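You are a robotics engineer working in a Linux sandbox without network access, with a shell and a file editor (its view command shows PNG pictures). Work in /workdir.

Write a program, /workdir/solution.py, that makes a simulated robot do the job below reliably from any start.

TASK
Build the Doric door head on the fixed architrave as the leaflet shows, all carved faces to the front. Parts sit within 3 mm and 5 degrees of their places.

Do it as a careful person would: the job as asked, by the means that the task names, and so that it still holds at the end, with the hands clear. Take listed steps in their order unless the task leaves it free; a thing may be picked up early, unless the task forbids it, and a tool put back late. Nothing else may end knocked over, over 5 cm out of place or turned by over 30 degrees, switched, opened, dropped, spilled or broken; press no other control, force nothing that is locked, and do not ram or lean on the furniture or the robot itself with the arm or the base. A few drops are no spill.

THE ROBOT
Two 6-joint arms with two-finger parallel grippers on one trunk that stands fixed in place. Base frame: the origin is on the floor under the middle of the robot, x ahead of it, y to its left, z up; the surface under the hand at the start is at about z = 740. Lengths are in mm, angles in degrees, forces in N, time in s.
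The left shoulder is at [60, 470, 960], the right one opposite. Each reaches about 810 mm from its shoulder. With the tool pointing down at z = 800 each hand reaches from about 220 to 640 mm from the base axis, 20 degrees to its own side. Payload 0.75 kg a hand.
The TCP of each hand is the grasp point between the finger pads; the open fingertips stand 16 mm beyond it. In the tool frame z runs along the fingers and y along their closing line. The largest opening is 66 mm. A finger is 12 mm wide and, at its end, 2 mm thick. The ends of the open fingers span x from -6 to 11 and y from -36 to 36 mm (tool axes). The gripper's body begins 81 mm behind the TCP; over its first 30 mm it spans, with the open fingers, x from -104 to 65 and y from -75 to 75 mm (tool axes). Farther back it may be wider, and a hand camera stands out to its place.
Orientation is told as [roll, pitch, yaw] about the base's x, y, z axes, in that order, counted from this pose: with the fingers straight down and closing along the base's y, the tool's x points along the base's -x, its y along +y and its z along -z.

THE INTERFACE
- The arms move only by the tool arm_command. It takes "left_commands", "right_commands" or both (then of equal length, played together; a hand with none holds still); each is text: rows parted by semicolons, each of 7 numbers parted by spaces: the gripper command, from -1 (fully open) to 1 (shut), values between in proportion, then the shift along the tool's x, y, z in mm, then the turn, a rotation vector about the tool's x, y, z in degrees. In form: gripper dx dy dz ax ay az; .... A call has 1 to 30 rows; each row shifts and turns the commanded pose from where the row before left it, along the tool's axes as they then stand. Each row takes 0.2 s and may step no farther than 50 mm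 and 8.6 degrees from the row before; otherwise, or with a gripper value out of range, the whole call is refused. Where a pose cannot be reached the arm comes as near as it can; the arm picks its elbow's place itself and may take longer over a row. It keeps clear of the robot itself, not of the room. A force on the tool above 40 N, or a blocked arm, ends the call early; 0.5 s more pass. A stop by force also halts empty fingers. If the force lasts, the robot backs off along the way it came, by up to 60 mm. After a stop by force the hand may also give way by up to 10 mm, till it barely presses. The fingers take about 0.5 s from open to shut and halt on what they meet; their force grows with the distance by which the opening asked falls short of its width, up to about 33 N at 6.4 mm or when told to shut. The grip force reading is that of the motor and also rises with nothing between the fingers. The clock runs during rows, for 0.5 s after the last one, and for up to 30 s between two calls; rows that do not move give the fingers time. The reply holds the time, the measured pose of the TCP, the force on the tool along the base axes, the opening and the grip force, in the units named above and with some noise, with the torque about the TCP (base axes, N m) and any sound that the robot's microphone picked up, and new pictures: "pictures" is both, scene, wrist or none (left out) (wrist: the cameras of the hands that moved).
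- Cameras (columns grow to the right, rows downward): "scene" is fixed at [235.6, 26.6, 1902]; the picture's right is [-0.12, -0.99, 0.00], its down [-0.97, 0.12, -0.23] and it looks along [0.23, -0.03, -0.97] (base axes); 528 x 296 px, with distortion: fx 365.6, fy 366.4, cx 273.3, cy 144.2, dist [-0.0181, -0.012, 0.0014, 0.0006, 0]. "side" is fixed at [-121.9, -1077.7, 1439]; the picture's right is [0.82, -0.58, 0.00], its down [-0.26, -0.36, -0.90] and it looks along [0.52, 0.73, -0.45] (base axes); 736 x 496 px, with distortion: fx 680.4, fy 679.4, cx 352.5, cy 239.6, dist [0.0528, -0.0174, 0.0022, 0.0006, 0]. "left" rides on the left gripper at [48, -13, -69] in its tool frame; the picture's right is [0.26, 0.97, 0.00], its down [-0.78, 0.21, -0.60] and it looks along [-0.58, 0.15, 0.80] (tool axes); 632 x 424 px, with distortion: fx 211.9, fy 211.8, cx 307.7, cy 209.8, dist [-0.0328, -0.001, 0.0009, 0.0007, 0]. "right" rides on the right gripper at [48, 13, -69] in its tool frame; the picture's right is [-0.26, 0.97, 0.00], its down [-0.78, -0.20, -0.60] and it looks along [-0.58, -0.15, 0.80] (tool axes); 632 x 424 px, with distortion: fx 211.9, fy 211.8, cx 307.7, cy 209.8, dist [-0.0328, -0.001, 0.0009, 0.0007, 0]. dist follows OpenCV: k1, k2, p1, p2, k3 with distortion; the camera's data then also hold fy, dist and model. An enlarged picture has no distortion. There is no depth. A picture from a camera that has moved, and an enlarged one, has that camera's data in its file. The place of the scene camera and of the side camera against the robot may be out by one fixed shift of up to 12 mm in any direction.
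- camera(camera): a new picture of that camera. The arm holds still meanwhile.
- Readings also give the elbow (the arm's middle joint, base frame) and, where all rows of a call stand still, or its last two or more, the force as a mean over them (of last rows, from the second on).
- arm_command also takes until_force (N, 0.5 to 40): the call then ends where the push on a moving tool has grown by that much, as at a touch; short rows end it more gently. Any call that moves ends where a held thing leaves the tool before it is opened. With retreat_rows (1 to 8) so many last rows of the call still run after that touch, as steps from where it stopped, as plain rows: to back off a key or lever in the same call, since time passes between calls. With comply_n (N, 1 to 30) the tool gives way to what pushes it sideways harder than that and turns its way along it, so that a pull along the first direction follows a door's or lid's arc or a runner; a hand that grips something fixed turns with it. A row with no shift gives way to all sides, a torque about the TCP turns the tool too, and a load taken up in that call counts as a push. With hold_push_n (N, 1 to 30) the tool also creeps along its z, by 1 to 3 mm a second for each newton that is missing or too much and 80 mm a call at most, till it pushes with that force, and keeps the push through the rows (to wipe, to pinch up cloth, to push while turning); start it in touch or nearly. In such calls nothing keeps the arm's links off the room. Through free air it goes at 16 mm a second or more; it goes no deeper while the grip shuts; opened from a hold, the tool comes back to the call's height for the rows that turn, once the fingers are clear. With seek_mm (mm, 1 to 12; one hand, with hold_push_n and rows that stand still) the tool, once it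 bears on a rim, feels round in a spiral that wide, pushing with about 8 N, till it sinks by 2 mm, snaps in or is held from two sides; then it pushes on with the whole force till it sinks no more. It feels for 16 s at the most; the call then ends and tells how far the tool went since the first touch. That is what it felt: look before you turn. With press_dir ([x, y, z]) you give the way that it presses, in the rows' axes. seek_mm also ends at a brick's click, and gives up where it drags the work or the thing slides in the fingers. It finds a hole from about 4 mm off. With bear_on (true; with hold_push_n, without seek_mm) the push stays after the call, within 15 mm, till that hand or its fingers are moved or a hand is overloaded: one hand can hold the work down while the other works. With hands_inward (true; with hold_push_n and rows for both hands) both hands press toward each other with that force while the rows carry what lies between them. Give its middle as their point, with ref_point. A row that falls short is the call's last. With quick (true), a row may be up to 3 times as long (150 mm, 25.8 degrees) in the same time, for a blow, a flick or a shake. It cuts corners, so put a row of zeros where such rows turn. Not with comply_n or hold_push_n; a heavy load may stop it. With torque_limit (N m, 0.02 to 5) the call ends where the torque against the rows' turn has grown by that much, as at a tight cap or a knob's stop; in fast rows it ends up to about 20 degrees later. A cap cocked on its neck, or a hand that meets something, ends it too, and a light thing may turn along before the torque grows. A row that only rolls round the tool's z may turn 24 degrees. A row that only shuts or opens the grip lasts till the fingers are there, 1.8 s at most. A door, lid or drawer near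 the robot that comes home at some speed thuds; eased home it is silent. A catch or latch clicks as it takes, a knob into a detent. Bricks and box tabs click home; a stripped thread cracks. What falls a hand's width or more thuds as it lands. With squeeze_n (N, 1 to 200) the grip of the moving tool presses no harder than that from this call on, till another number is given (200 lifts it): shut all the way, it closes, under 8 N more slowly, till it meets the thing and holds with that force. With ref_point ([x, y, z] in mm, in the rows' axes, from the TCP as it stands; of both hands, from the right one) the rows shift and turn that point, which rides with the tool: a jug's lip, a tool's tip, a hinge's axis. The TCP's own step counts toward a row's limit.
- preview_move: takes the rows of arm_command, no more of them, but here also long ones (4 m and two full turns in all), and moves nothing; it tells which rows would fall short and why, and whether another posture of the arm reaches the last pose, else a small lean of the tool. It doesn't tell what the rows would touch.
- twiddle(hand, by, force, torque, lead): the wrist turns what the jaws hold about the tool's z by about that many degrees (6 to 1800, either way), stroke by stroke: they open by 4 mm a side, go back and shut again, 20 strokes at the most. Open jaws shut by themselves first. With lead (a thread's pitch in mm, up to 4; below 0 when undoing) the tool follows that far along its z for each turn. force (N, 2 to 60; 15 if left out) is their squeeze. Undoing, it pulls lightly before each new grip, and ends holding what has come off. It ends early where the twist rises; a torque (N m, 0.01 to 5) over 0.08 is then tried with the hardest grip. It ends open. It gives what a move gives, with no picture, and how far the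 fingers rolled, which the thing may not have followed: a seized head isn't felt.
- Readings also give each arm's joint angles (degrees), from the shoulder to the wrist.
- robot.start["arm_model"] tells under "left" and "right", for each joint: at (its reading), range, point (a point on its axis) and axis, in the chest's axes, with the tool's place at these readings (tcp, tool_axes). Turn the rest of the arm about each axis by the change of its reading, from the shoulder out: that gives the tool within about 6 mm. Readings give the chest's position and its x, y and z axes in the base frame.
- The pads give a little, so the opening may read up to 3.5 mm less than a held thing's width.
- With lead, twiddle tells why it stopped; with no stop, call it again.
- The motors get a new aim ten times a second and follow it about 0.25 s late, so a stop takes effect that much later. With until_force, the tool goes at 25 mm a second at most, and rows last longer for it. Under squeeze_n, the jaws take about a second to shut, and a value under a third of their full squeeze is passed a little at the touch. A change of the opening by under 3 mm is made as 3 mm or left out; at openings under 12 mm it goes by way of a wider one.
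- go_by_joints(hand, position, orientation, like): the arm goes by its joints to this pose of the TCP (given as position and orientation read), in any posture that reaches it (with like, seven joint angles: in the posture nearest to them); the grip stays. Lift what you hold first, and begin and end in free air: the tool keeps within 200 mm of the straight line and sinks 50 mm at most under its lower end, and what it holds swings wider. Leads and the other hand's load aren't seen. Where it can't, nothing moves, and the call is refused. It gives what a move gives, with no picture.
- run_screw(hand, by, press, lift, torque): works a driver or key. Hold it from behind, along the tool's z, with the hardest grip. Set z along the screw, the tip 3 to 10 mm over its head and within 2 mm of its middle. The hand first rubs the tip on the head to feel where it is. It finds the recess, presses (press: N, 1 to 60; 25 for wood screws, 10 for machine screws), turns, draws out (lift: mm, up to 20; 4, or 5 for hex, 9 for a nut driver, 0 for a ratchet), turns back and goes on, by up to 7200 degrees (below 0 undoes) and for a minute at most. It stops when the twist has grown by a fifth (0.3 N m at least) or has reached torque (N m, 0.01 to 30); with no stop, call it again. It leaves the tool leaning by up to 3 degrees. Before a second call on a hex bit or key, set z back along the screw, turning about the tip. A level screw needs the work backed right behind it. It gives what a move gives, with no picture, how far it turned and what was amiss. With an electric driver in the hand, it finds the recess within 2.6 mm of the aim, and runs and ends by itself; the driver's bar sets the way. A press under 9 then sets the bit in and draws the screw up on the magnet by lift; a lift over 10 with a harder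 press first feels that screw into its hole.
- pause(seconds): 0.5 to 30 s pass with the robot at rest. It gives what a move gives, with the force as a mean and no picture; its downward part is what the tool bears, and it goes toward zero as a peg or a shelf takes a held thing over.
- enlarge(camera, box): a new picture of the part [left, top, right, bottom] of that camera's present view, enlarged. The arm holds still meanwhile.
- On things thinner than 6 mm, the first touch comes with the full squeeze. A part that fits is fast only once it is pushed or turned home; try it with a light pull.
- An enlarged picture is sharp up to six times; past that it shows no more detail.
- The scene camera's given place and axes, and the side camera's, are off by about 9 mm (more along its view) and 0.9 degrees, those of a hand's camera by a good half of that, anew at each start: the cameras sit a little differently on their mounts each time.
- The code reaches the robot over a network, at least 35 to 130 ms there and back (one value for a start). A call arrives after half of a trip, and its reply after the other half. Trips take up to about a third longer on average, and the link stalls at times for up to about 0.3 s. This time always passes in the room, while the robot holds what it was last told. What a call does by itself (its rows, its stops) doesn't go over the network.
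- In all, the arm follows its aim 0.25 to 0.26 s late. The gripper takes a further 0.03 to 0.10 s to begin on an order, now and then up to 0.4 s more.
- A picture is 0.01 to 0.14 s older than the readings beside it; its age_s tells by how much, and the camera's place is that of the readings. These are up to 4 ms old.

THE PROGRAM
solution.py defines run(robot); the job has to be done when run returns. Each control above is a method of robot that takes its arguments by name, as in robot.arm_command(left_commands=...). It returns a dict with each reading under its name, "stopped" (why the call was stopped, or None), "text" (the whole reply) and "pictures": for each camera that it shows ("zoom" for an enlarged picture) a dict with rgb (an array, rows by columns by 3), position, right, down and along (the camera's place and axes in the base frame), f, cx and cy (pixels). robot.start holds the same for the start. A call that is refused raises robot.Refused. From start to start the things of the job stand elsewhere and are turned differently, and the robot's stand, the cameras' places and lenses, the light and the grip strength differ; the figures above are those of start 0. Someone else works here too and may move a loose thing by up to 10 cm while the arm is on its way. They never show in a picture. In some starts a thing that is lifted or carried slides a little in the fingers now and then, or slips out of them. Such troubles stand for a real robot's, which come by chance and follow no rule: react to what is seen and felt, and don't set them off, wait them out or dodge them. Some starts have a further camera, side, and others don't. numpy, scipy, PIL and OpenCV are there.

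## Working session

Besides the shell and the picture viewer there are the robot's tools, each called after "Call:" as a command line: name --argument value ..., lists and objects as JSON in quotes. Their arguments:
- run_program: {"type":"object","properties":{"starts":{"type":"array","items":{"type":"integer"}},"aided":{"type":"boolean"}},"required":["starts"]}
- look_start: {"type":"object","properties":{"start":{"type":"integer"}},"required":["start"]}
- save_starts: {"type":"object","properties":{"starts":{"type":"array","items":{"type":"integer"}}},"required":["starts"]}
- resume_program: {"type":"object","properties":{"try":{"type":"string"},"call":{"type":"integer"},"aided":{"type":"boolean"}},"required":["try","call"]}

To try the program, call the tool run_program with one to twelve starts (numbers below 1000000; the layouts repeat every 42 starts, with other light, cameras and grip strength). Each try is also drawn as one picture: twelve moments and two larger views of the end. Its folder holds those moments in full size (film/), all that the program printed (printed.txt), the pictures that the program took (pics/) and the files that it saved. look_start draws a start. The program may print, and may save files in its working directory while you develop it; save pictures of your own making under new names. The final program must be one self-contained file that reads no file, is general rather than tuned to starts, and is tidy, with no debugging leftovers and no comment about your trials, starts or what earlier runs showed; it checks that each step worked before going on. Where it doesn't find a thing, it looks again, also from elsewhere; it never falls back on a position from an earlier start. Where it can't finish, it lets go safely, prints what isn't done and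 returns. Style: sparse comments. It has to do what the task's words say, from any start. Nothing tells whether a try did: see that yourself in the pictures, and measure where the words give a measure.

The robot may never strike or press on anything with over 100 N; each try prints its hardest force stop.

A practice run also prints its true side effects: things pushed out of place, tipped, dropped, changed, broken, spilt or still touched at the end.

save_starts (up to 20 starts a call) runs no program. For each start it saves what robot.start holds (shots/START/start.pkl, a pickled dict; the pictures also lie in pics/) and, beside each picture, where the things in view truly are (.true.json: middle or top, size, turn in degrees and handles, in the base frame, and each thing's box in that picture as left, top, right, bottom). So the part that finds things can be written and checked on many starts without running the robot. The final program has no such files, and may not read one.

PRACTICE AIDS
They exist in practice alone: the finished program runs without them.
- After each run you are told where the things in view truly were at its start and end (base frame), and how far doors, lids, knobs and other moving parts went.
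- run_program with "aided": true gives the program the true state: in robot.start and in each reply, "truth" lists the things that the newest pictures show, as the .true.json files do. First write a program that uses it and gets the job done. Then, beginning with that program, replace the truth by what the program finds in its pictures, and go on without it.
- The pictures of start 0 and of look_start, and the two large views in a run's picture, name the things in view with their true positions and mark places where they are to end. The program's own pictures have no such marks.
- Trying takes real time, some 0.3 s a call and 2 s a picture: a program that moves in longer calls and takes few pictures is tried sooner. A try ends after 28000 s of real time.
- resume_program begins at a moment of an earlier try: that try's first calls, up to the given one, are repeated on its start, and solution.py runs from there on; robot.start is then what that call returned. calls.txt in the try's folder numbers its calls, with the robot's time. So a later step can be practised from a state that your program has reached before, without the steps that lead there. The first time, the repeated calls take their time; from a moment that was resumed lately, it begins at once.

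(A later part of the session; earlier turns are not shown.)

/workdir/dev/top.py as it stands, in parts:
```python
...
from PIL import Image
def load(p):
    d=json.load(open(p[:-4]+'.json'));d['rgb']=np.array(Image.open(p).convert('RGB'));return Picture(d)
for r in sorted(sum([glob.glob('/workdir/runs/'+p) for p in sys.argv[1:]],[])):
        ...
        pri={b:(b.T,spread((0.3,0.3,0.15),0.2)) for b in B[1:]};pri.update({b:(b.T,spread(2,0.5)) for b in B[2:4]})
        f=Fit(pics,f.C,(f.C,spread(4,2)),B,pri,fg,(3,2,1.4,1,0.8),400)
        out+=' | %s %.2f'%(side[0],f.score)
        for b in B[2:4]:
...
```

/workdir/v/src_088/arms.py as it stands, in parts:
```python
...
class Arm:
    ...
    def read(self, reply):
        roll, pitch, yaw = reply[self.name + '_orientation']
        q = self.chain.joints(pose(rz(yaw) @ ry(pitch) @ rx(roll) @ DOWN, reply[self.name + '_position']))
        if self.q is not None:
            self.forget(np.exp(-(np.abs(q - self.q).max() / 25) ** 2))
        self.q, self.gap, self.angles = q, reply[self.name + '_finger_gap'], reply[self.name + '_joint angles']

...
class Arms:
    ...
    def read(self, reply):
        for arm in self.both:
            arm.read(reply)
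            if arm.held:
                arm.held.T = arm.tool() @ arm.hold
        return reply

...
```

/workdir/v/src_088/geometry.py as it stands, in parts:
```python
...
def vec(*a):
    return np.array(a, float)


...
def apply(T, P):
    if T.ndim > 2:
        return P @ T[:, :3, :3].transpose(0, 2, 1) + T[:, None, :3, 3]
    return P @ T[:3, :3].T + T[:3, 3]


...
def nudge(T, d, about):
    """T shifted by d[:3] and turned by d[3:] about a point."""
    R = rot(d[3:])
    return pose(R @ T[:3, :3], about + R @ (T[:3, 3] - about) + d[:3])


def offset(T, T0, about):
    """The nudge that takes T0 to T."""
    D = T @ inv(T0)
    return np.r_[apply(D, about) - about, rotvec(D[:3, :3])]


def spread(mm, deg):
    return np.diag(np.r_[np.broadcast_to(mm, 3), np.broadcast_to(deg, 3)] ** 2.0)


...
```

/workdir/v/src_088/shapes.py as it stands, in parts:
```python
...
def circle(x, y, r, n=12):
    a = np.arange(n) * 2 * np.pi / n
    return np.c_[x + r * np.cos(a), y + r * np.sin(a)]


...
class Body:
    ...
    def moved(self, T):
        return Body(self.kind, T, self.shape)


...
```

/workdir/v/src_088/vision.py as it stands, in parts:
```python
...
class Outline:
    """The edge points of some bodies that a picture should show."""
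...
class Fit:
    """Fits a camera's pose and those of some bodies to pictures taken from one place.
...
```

View /workdir/v/last.png

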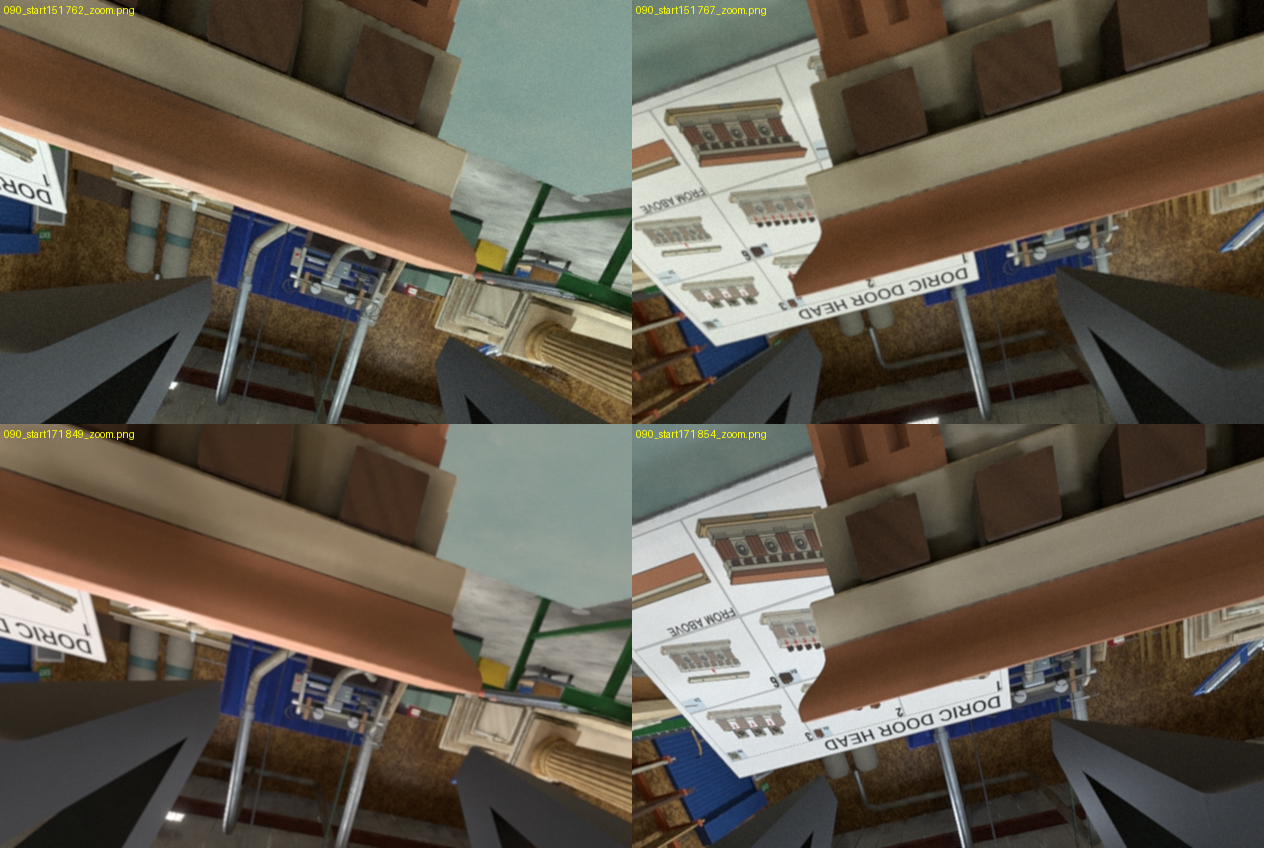

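View /workdir/v/ends.png

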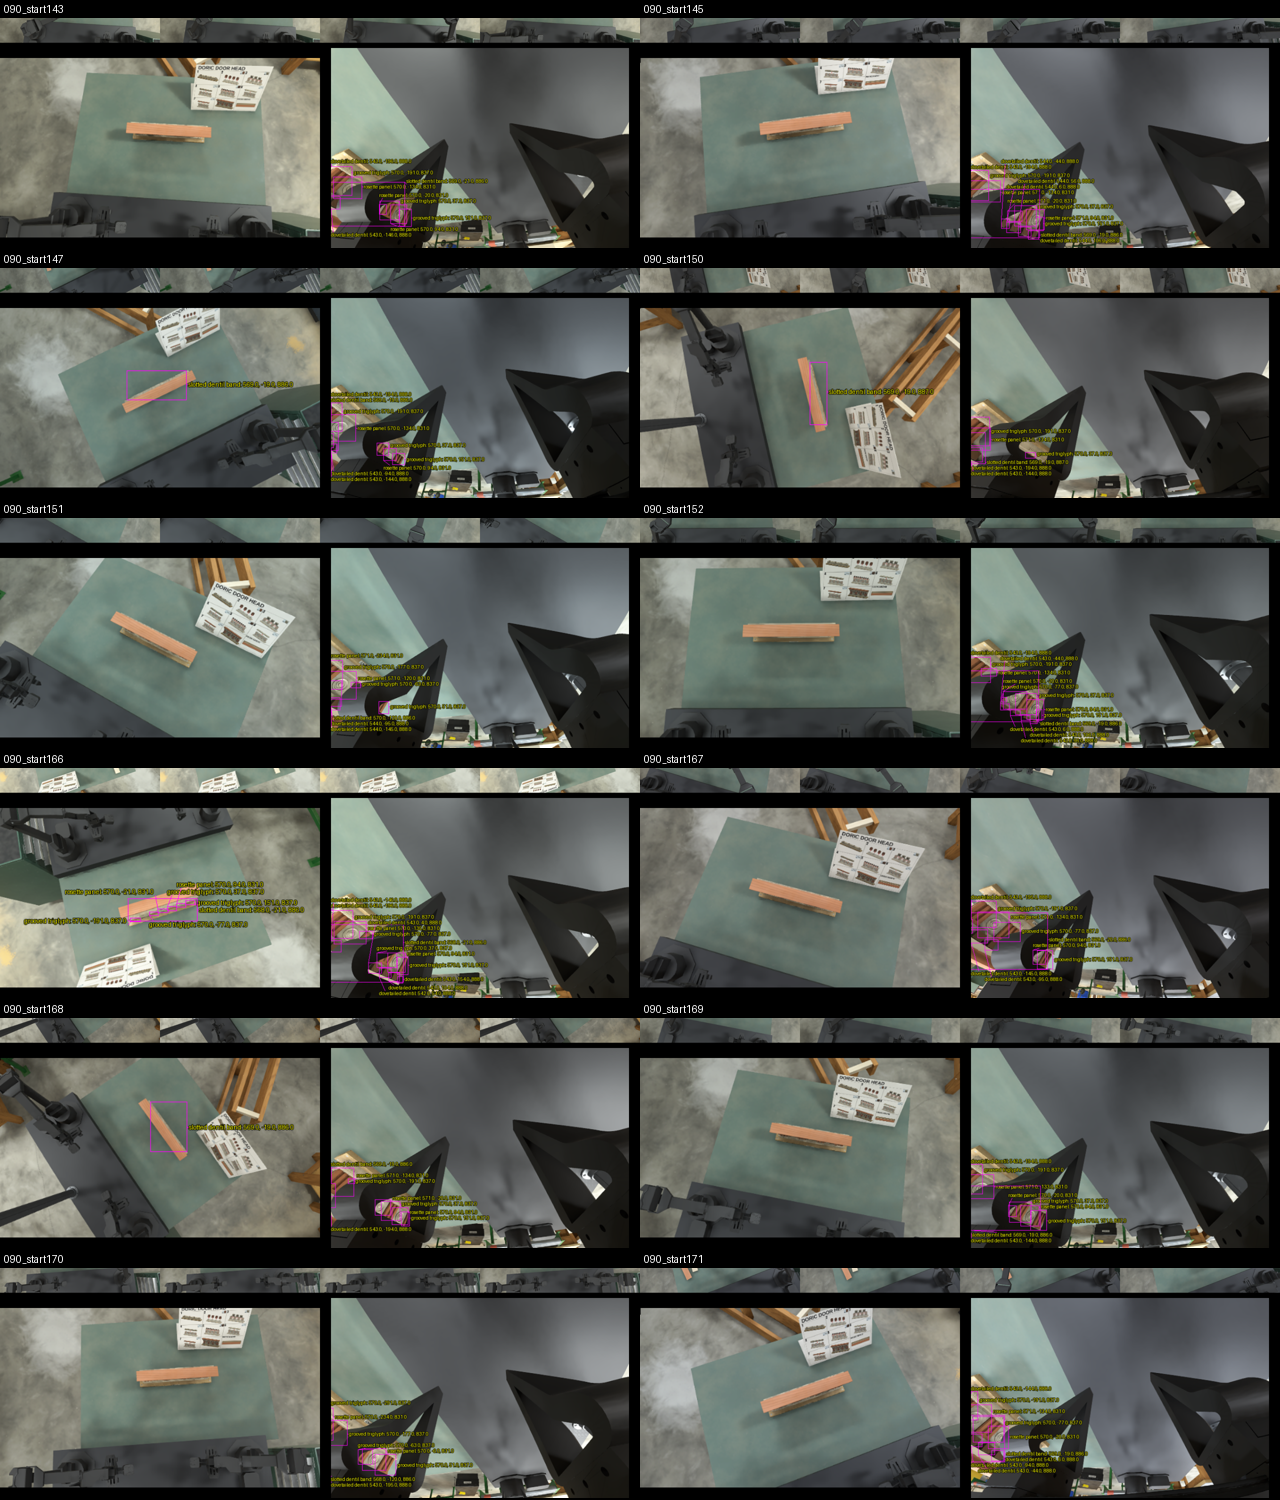

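```bash
cd /workdir; python - <<'E'
s=open('dev/top.py').read()
s=s.replace("""        f=Fit(pics,f.C,(f.C,spread(4,2)),B,pri,fg,(3,2,1.4,1,0.8),400)
""","""        rng=np.random.default_rng(0);fits=[]
        for k in range(14):
            C0=nudge(f.C,rng.normal(size=6)*vec(2,2,2,.5,.5,.5)*(k>0),f.C[:3,3])
            g=Fit(pics,C0,(f.C,spread(4,2)),B,{},fg,(5,4,3,2,1.4),300)
            fits.append(Fit(pics,g.C,(f.C,spread(4,2)),B,pri,fg,(2,1.4,1,0.8),400))
        for g in sorted(fits,key=lambda g:-g.support)[:14:2]:
            print('  ',side,'%.2f %4d'%(g.score,g.support),[offset(g.T[b],b.T,apply(b.T,vec(190*s,0,0)))[:3].round(1).tolist() for b in B[2:4]])
        f=max(fits,key=lambda g:g.support)
""")
open('/tmp/top2.py','w').write(s)
E
python /tmp/top2.py 090_start151
```

```text
   left 0.42  223 [[-0.1, 0.3, -0.6], [0.5, -2.8, -1.5]]
   left 0.42  223 [[-0.1, 0.3, -0.6], [0.5, -2.8, -1.5]]
   left 0.42  223 [[-0.1, 0.3, -0.6], [0.5, -2.8, -1.5]]
   left 0.42  222 [[-0.1, 0.3, -0.6], [0.5, -2.6, -1.5]]
   left 0.42  222 [[-0.1, 0.3, -0.6], [0.5, -2.7, -1.5]]
   left 0.42  222 [[-0.1, 0.3, -0.6], [0.5, -2.7, -1.5]]
   left 0.42  221 [[-0.1, 0.3, -0.6], [0.5, -2.8, -1.5]]
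   right 0.41  348 [[-2.6, 1.5, 0.9], [-0.0, 1.2, 0.0]]
   right 0.41  348 [[-2.6, 1.5, 0.9], [-0.0, 1.2, 0.0]]
   right 0.41  348 [[-2.6, 1.5, 0.9], [-0.0, 1.2, 0.0]]
   right 0.41  348 [[-2.6, 1.6, 0.9], [-0.0, 1.2, 0.0]]
   right 0.41  348 [[-2.6, 1.5, 0.9], [-0.0, 1.2, 0.0]]
   right 0.41  348 [[-2.6, 1.5, 0.9], [-0.0, 1.2, 0.0]]
   right 0.41  348 [[-2.6, 1.6, 0.9], [-0.0, 1.2, 0.0]]
090_start151 | l 0.42 cor -0.1 +0.3 -0.6 (0.6, 0.0°) cro +0.5 -2.8 -1.5 (3.3, 0.2°) | r 0.41 cor -2.6 +1.5 +0.9 (3.2, 0.4°) cro -0.0 +1.2 +0.0 (1.2, 0.3°)
```

```bash
cd /workdir; cat dev/draw.py | head -30; python - <<'E'
s=open('/workdir/dev/top.py').read()
s=s.replace("""        out+=' | %s""","""        g=Fit(pics,f.C,(f.C,spread(4,2)),B,{},fg,(3,2,1.4,1,0.8),400);row=[]
        for C1,BB in ((g.C,B),(f.C,[b.moved(f.T.get(b,b.T)) for b in B])):
            o=Outline(pics[-1],C1,BB,fg,1.0,4000);im=cv2.resize(np.ascontiguousarray(pics[-1].rgb[...,::-1]),None,fx=2,fy=2,interpolation=cv2.INTER_CUBIC)
            for u,v in o.uv[::2]: cv2.circle(im,(int(2*u),int(2*v)),1,(0,255,0),-1)
            row.append(im[0:640,630:1264] if side=='left' else im[40:680,200:834])
        IM.append(np.hstack(row));print(side,'all nominal: score %.2f support %d; free: %.2f %d'%(g.score,g.support,f.score,f.support))
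        out+=' | %s""").replace("def load(p)","IM=[]\ndef load(p)")+"cv2.imwrite('/workdir/v/x.png',np.vstack(IM))\n"
open('/tmp/top3.py','w').write(s)
E
python /tmp/top3.py 090_start151
```

```text
import sys;sys.path.insert(0,'/workdir/src')
from vision import *
def overlay(pic,C,bodies,others=(),scale=1,col=(255,0,255),im=None):
    im=cv2.resize(pic.rgb,None,fx=scale,fy=scale,interpolation=cv2.INTER_CUBIC) if im is None else im
    if not bodies: return im
    o=Outline(pic,C,bodies,others,2.0,4000)
    for u,v in (o.uv+.5)*scale-.5: im[int(round(v)),int(round(u))]=col
    return im
left all nominal: score 0.38 support 180; free: 0.42 224
right all nominal: score 0.38 support 305; free: 0.41 351
090_start151 | l 0.42 cor -0.1 +0.3 -0.6 (0.6, 0.0°) cro +0.5 -2.6 -1.5 (3.1, 0.2°) | r 0.41 cor -2.7 +1.6 +0.9 (3.2, 0.4°) cro +0.7 +0.9 +0.0 (1.1, 0.3°)
```

View /workdir/v/x.png

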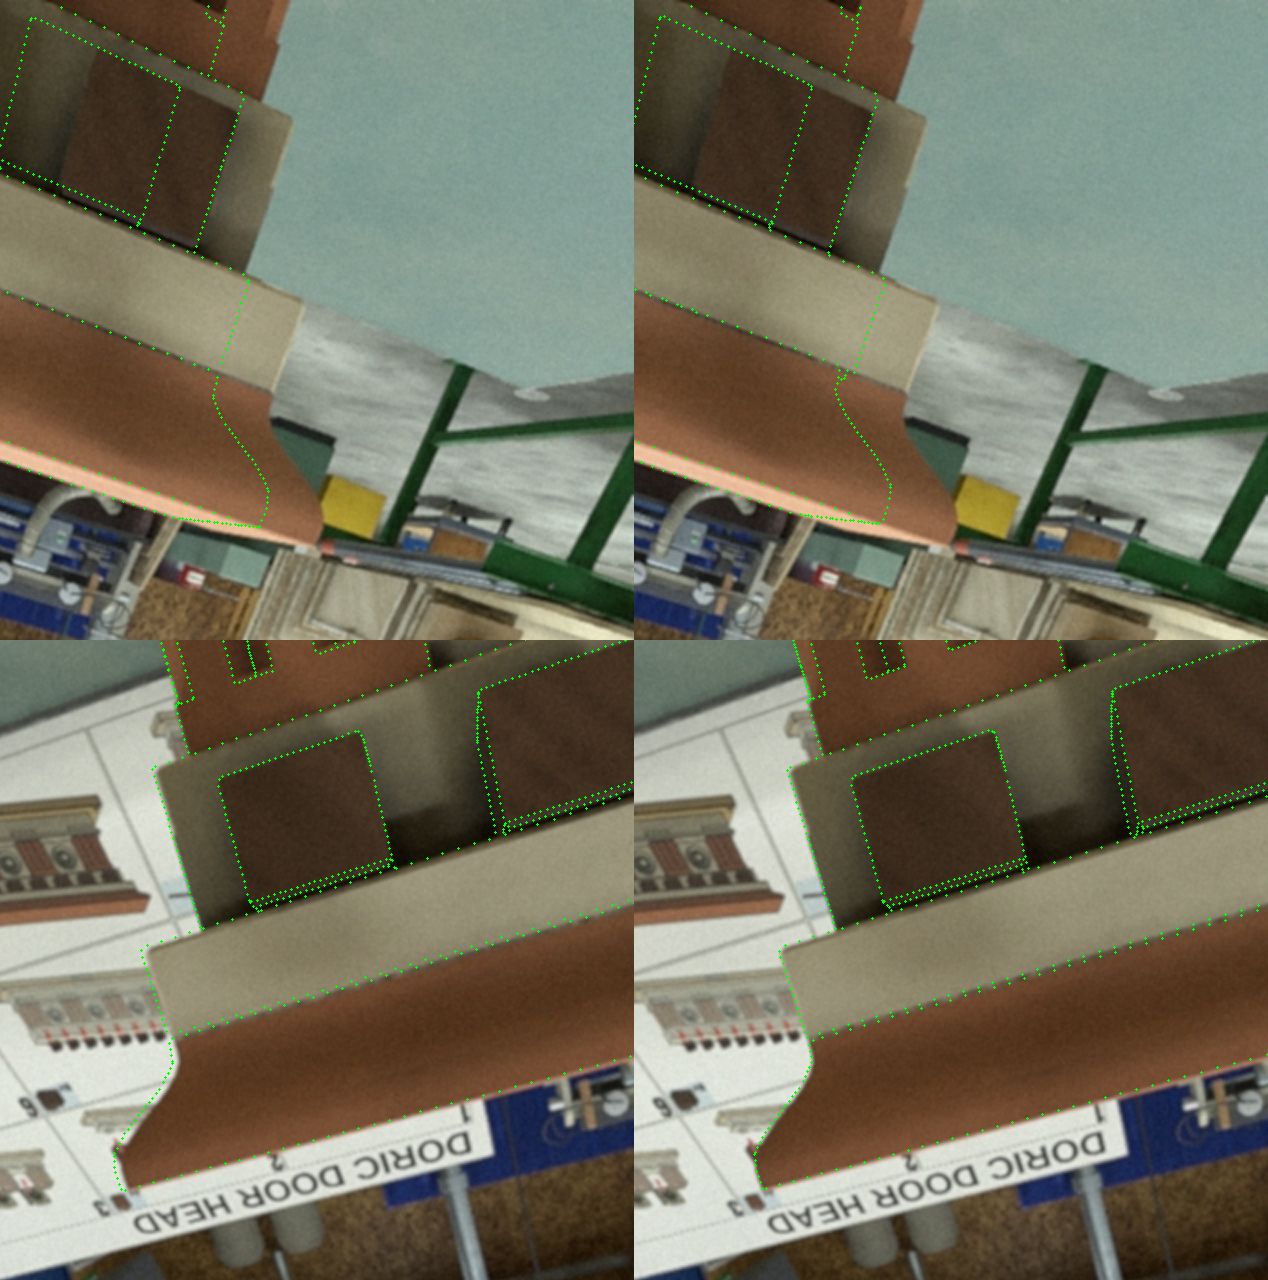

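```bash
cd /workdir; sed -i 's/C0=nudge(f.C,rng.normal(size=6)\*vec(2,2,2,.5,.5,.5)\*(k>0),f.C\[:3,3\])/C0=nudge(f.C,vec(0,2.5*(k-7),0,0,0,0),f.C[:3,3])/; s/(f.C,spread(4,2))/(f.C,spread(12,3))/g; s/\[:14:2\]/[:3]/' /tmp/top2.py; python /tmp/top2.py 090_start151; cmp solution.py v/solution_089.py && echo "solution.py is the validated file"; grep -nE "open\(|pickle|truth|/workdir|#D|note\(|keep\(" solution.py; sed -n 1,20p solution.py
```

```text
   left 0.49  325 [[0.2, -0.1, -0.1], [-2.6, -1.0, 0.1]]
   left 0.49  325 [[0.2, -0.1, -0.1], [-2.6, -1.0, 0.1]]
   left 0.49  325 [[0.2, -0.1, -0.1], [-2.6, -1.0, 0.1]]
   right 0.41  347 [[-2.6, 1.5, 0.9], [-0.0, 1.2, 0.0]]
   right 0.41  347 [[-2.6, 1.5, 0.9], [-0.0, 1.2, 0.0]]
   right 0.41  347 [[-2.6, 1.5, 0.9], [-0.0, 1.2, 0.0]]
090_start151 | l 0.49 cor +0.2 -0.1 -0.1 (0.3, 0.4°) cro -2.6 -1.0 +0.1 (2.8, 0.4°) | r 0.41 cor -2.6 +1.5 +0.9 (3.2, 0.4°) cro -0.0 +1.2 +0.0 (1.2, 0.3°)
solution.py is the validated file
"""Builds the Doric door head.

The parts are found in the scene camera's pictures. Each hand's camera is fitted to models of the parts, which
calibrates that arm, measures how a part sits in the fingers, steers it into its seat and checks it there.
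"""
from collections import Counter
from itertools import product

import cv2
import numpy as np
from scipy.optimize import linear_sum_assignment
from scipy.spatial import ConvexHull, cKDTree
from scipy.spatial.transform import Rotation

RAD = np.pi / 180
DOWN = np.diag([-1.0, 1.0, -1.0])
UP = np.array([0.0, 0.0, 1.0])
TABLE_Z = 740.0
```

```bash
cd /workdir && cmp solution.py v/solution_089.py && echo same && python3 -c "import ast;ast.parse(open('solution.py').read());print('parses')" && wc -l solution.py && grep -nE "open\(|pickle|imwrite|imread|np\.load|truth" solution.py | head
```

```text
same
parses
2358 solution.py
```

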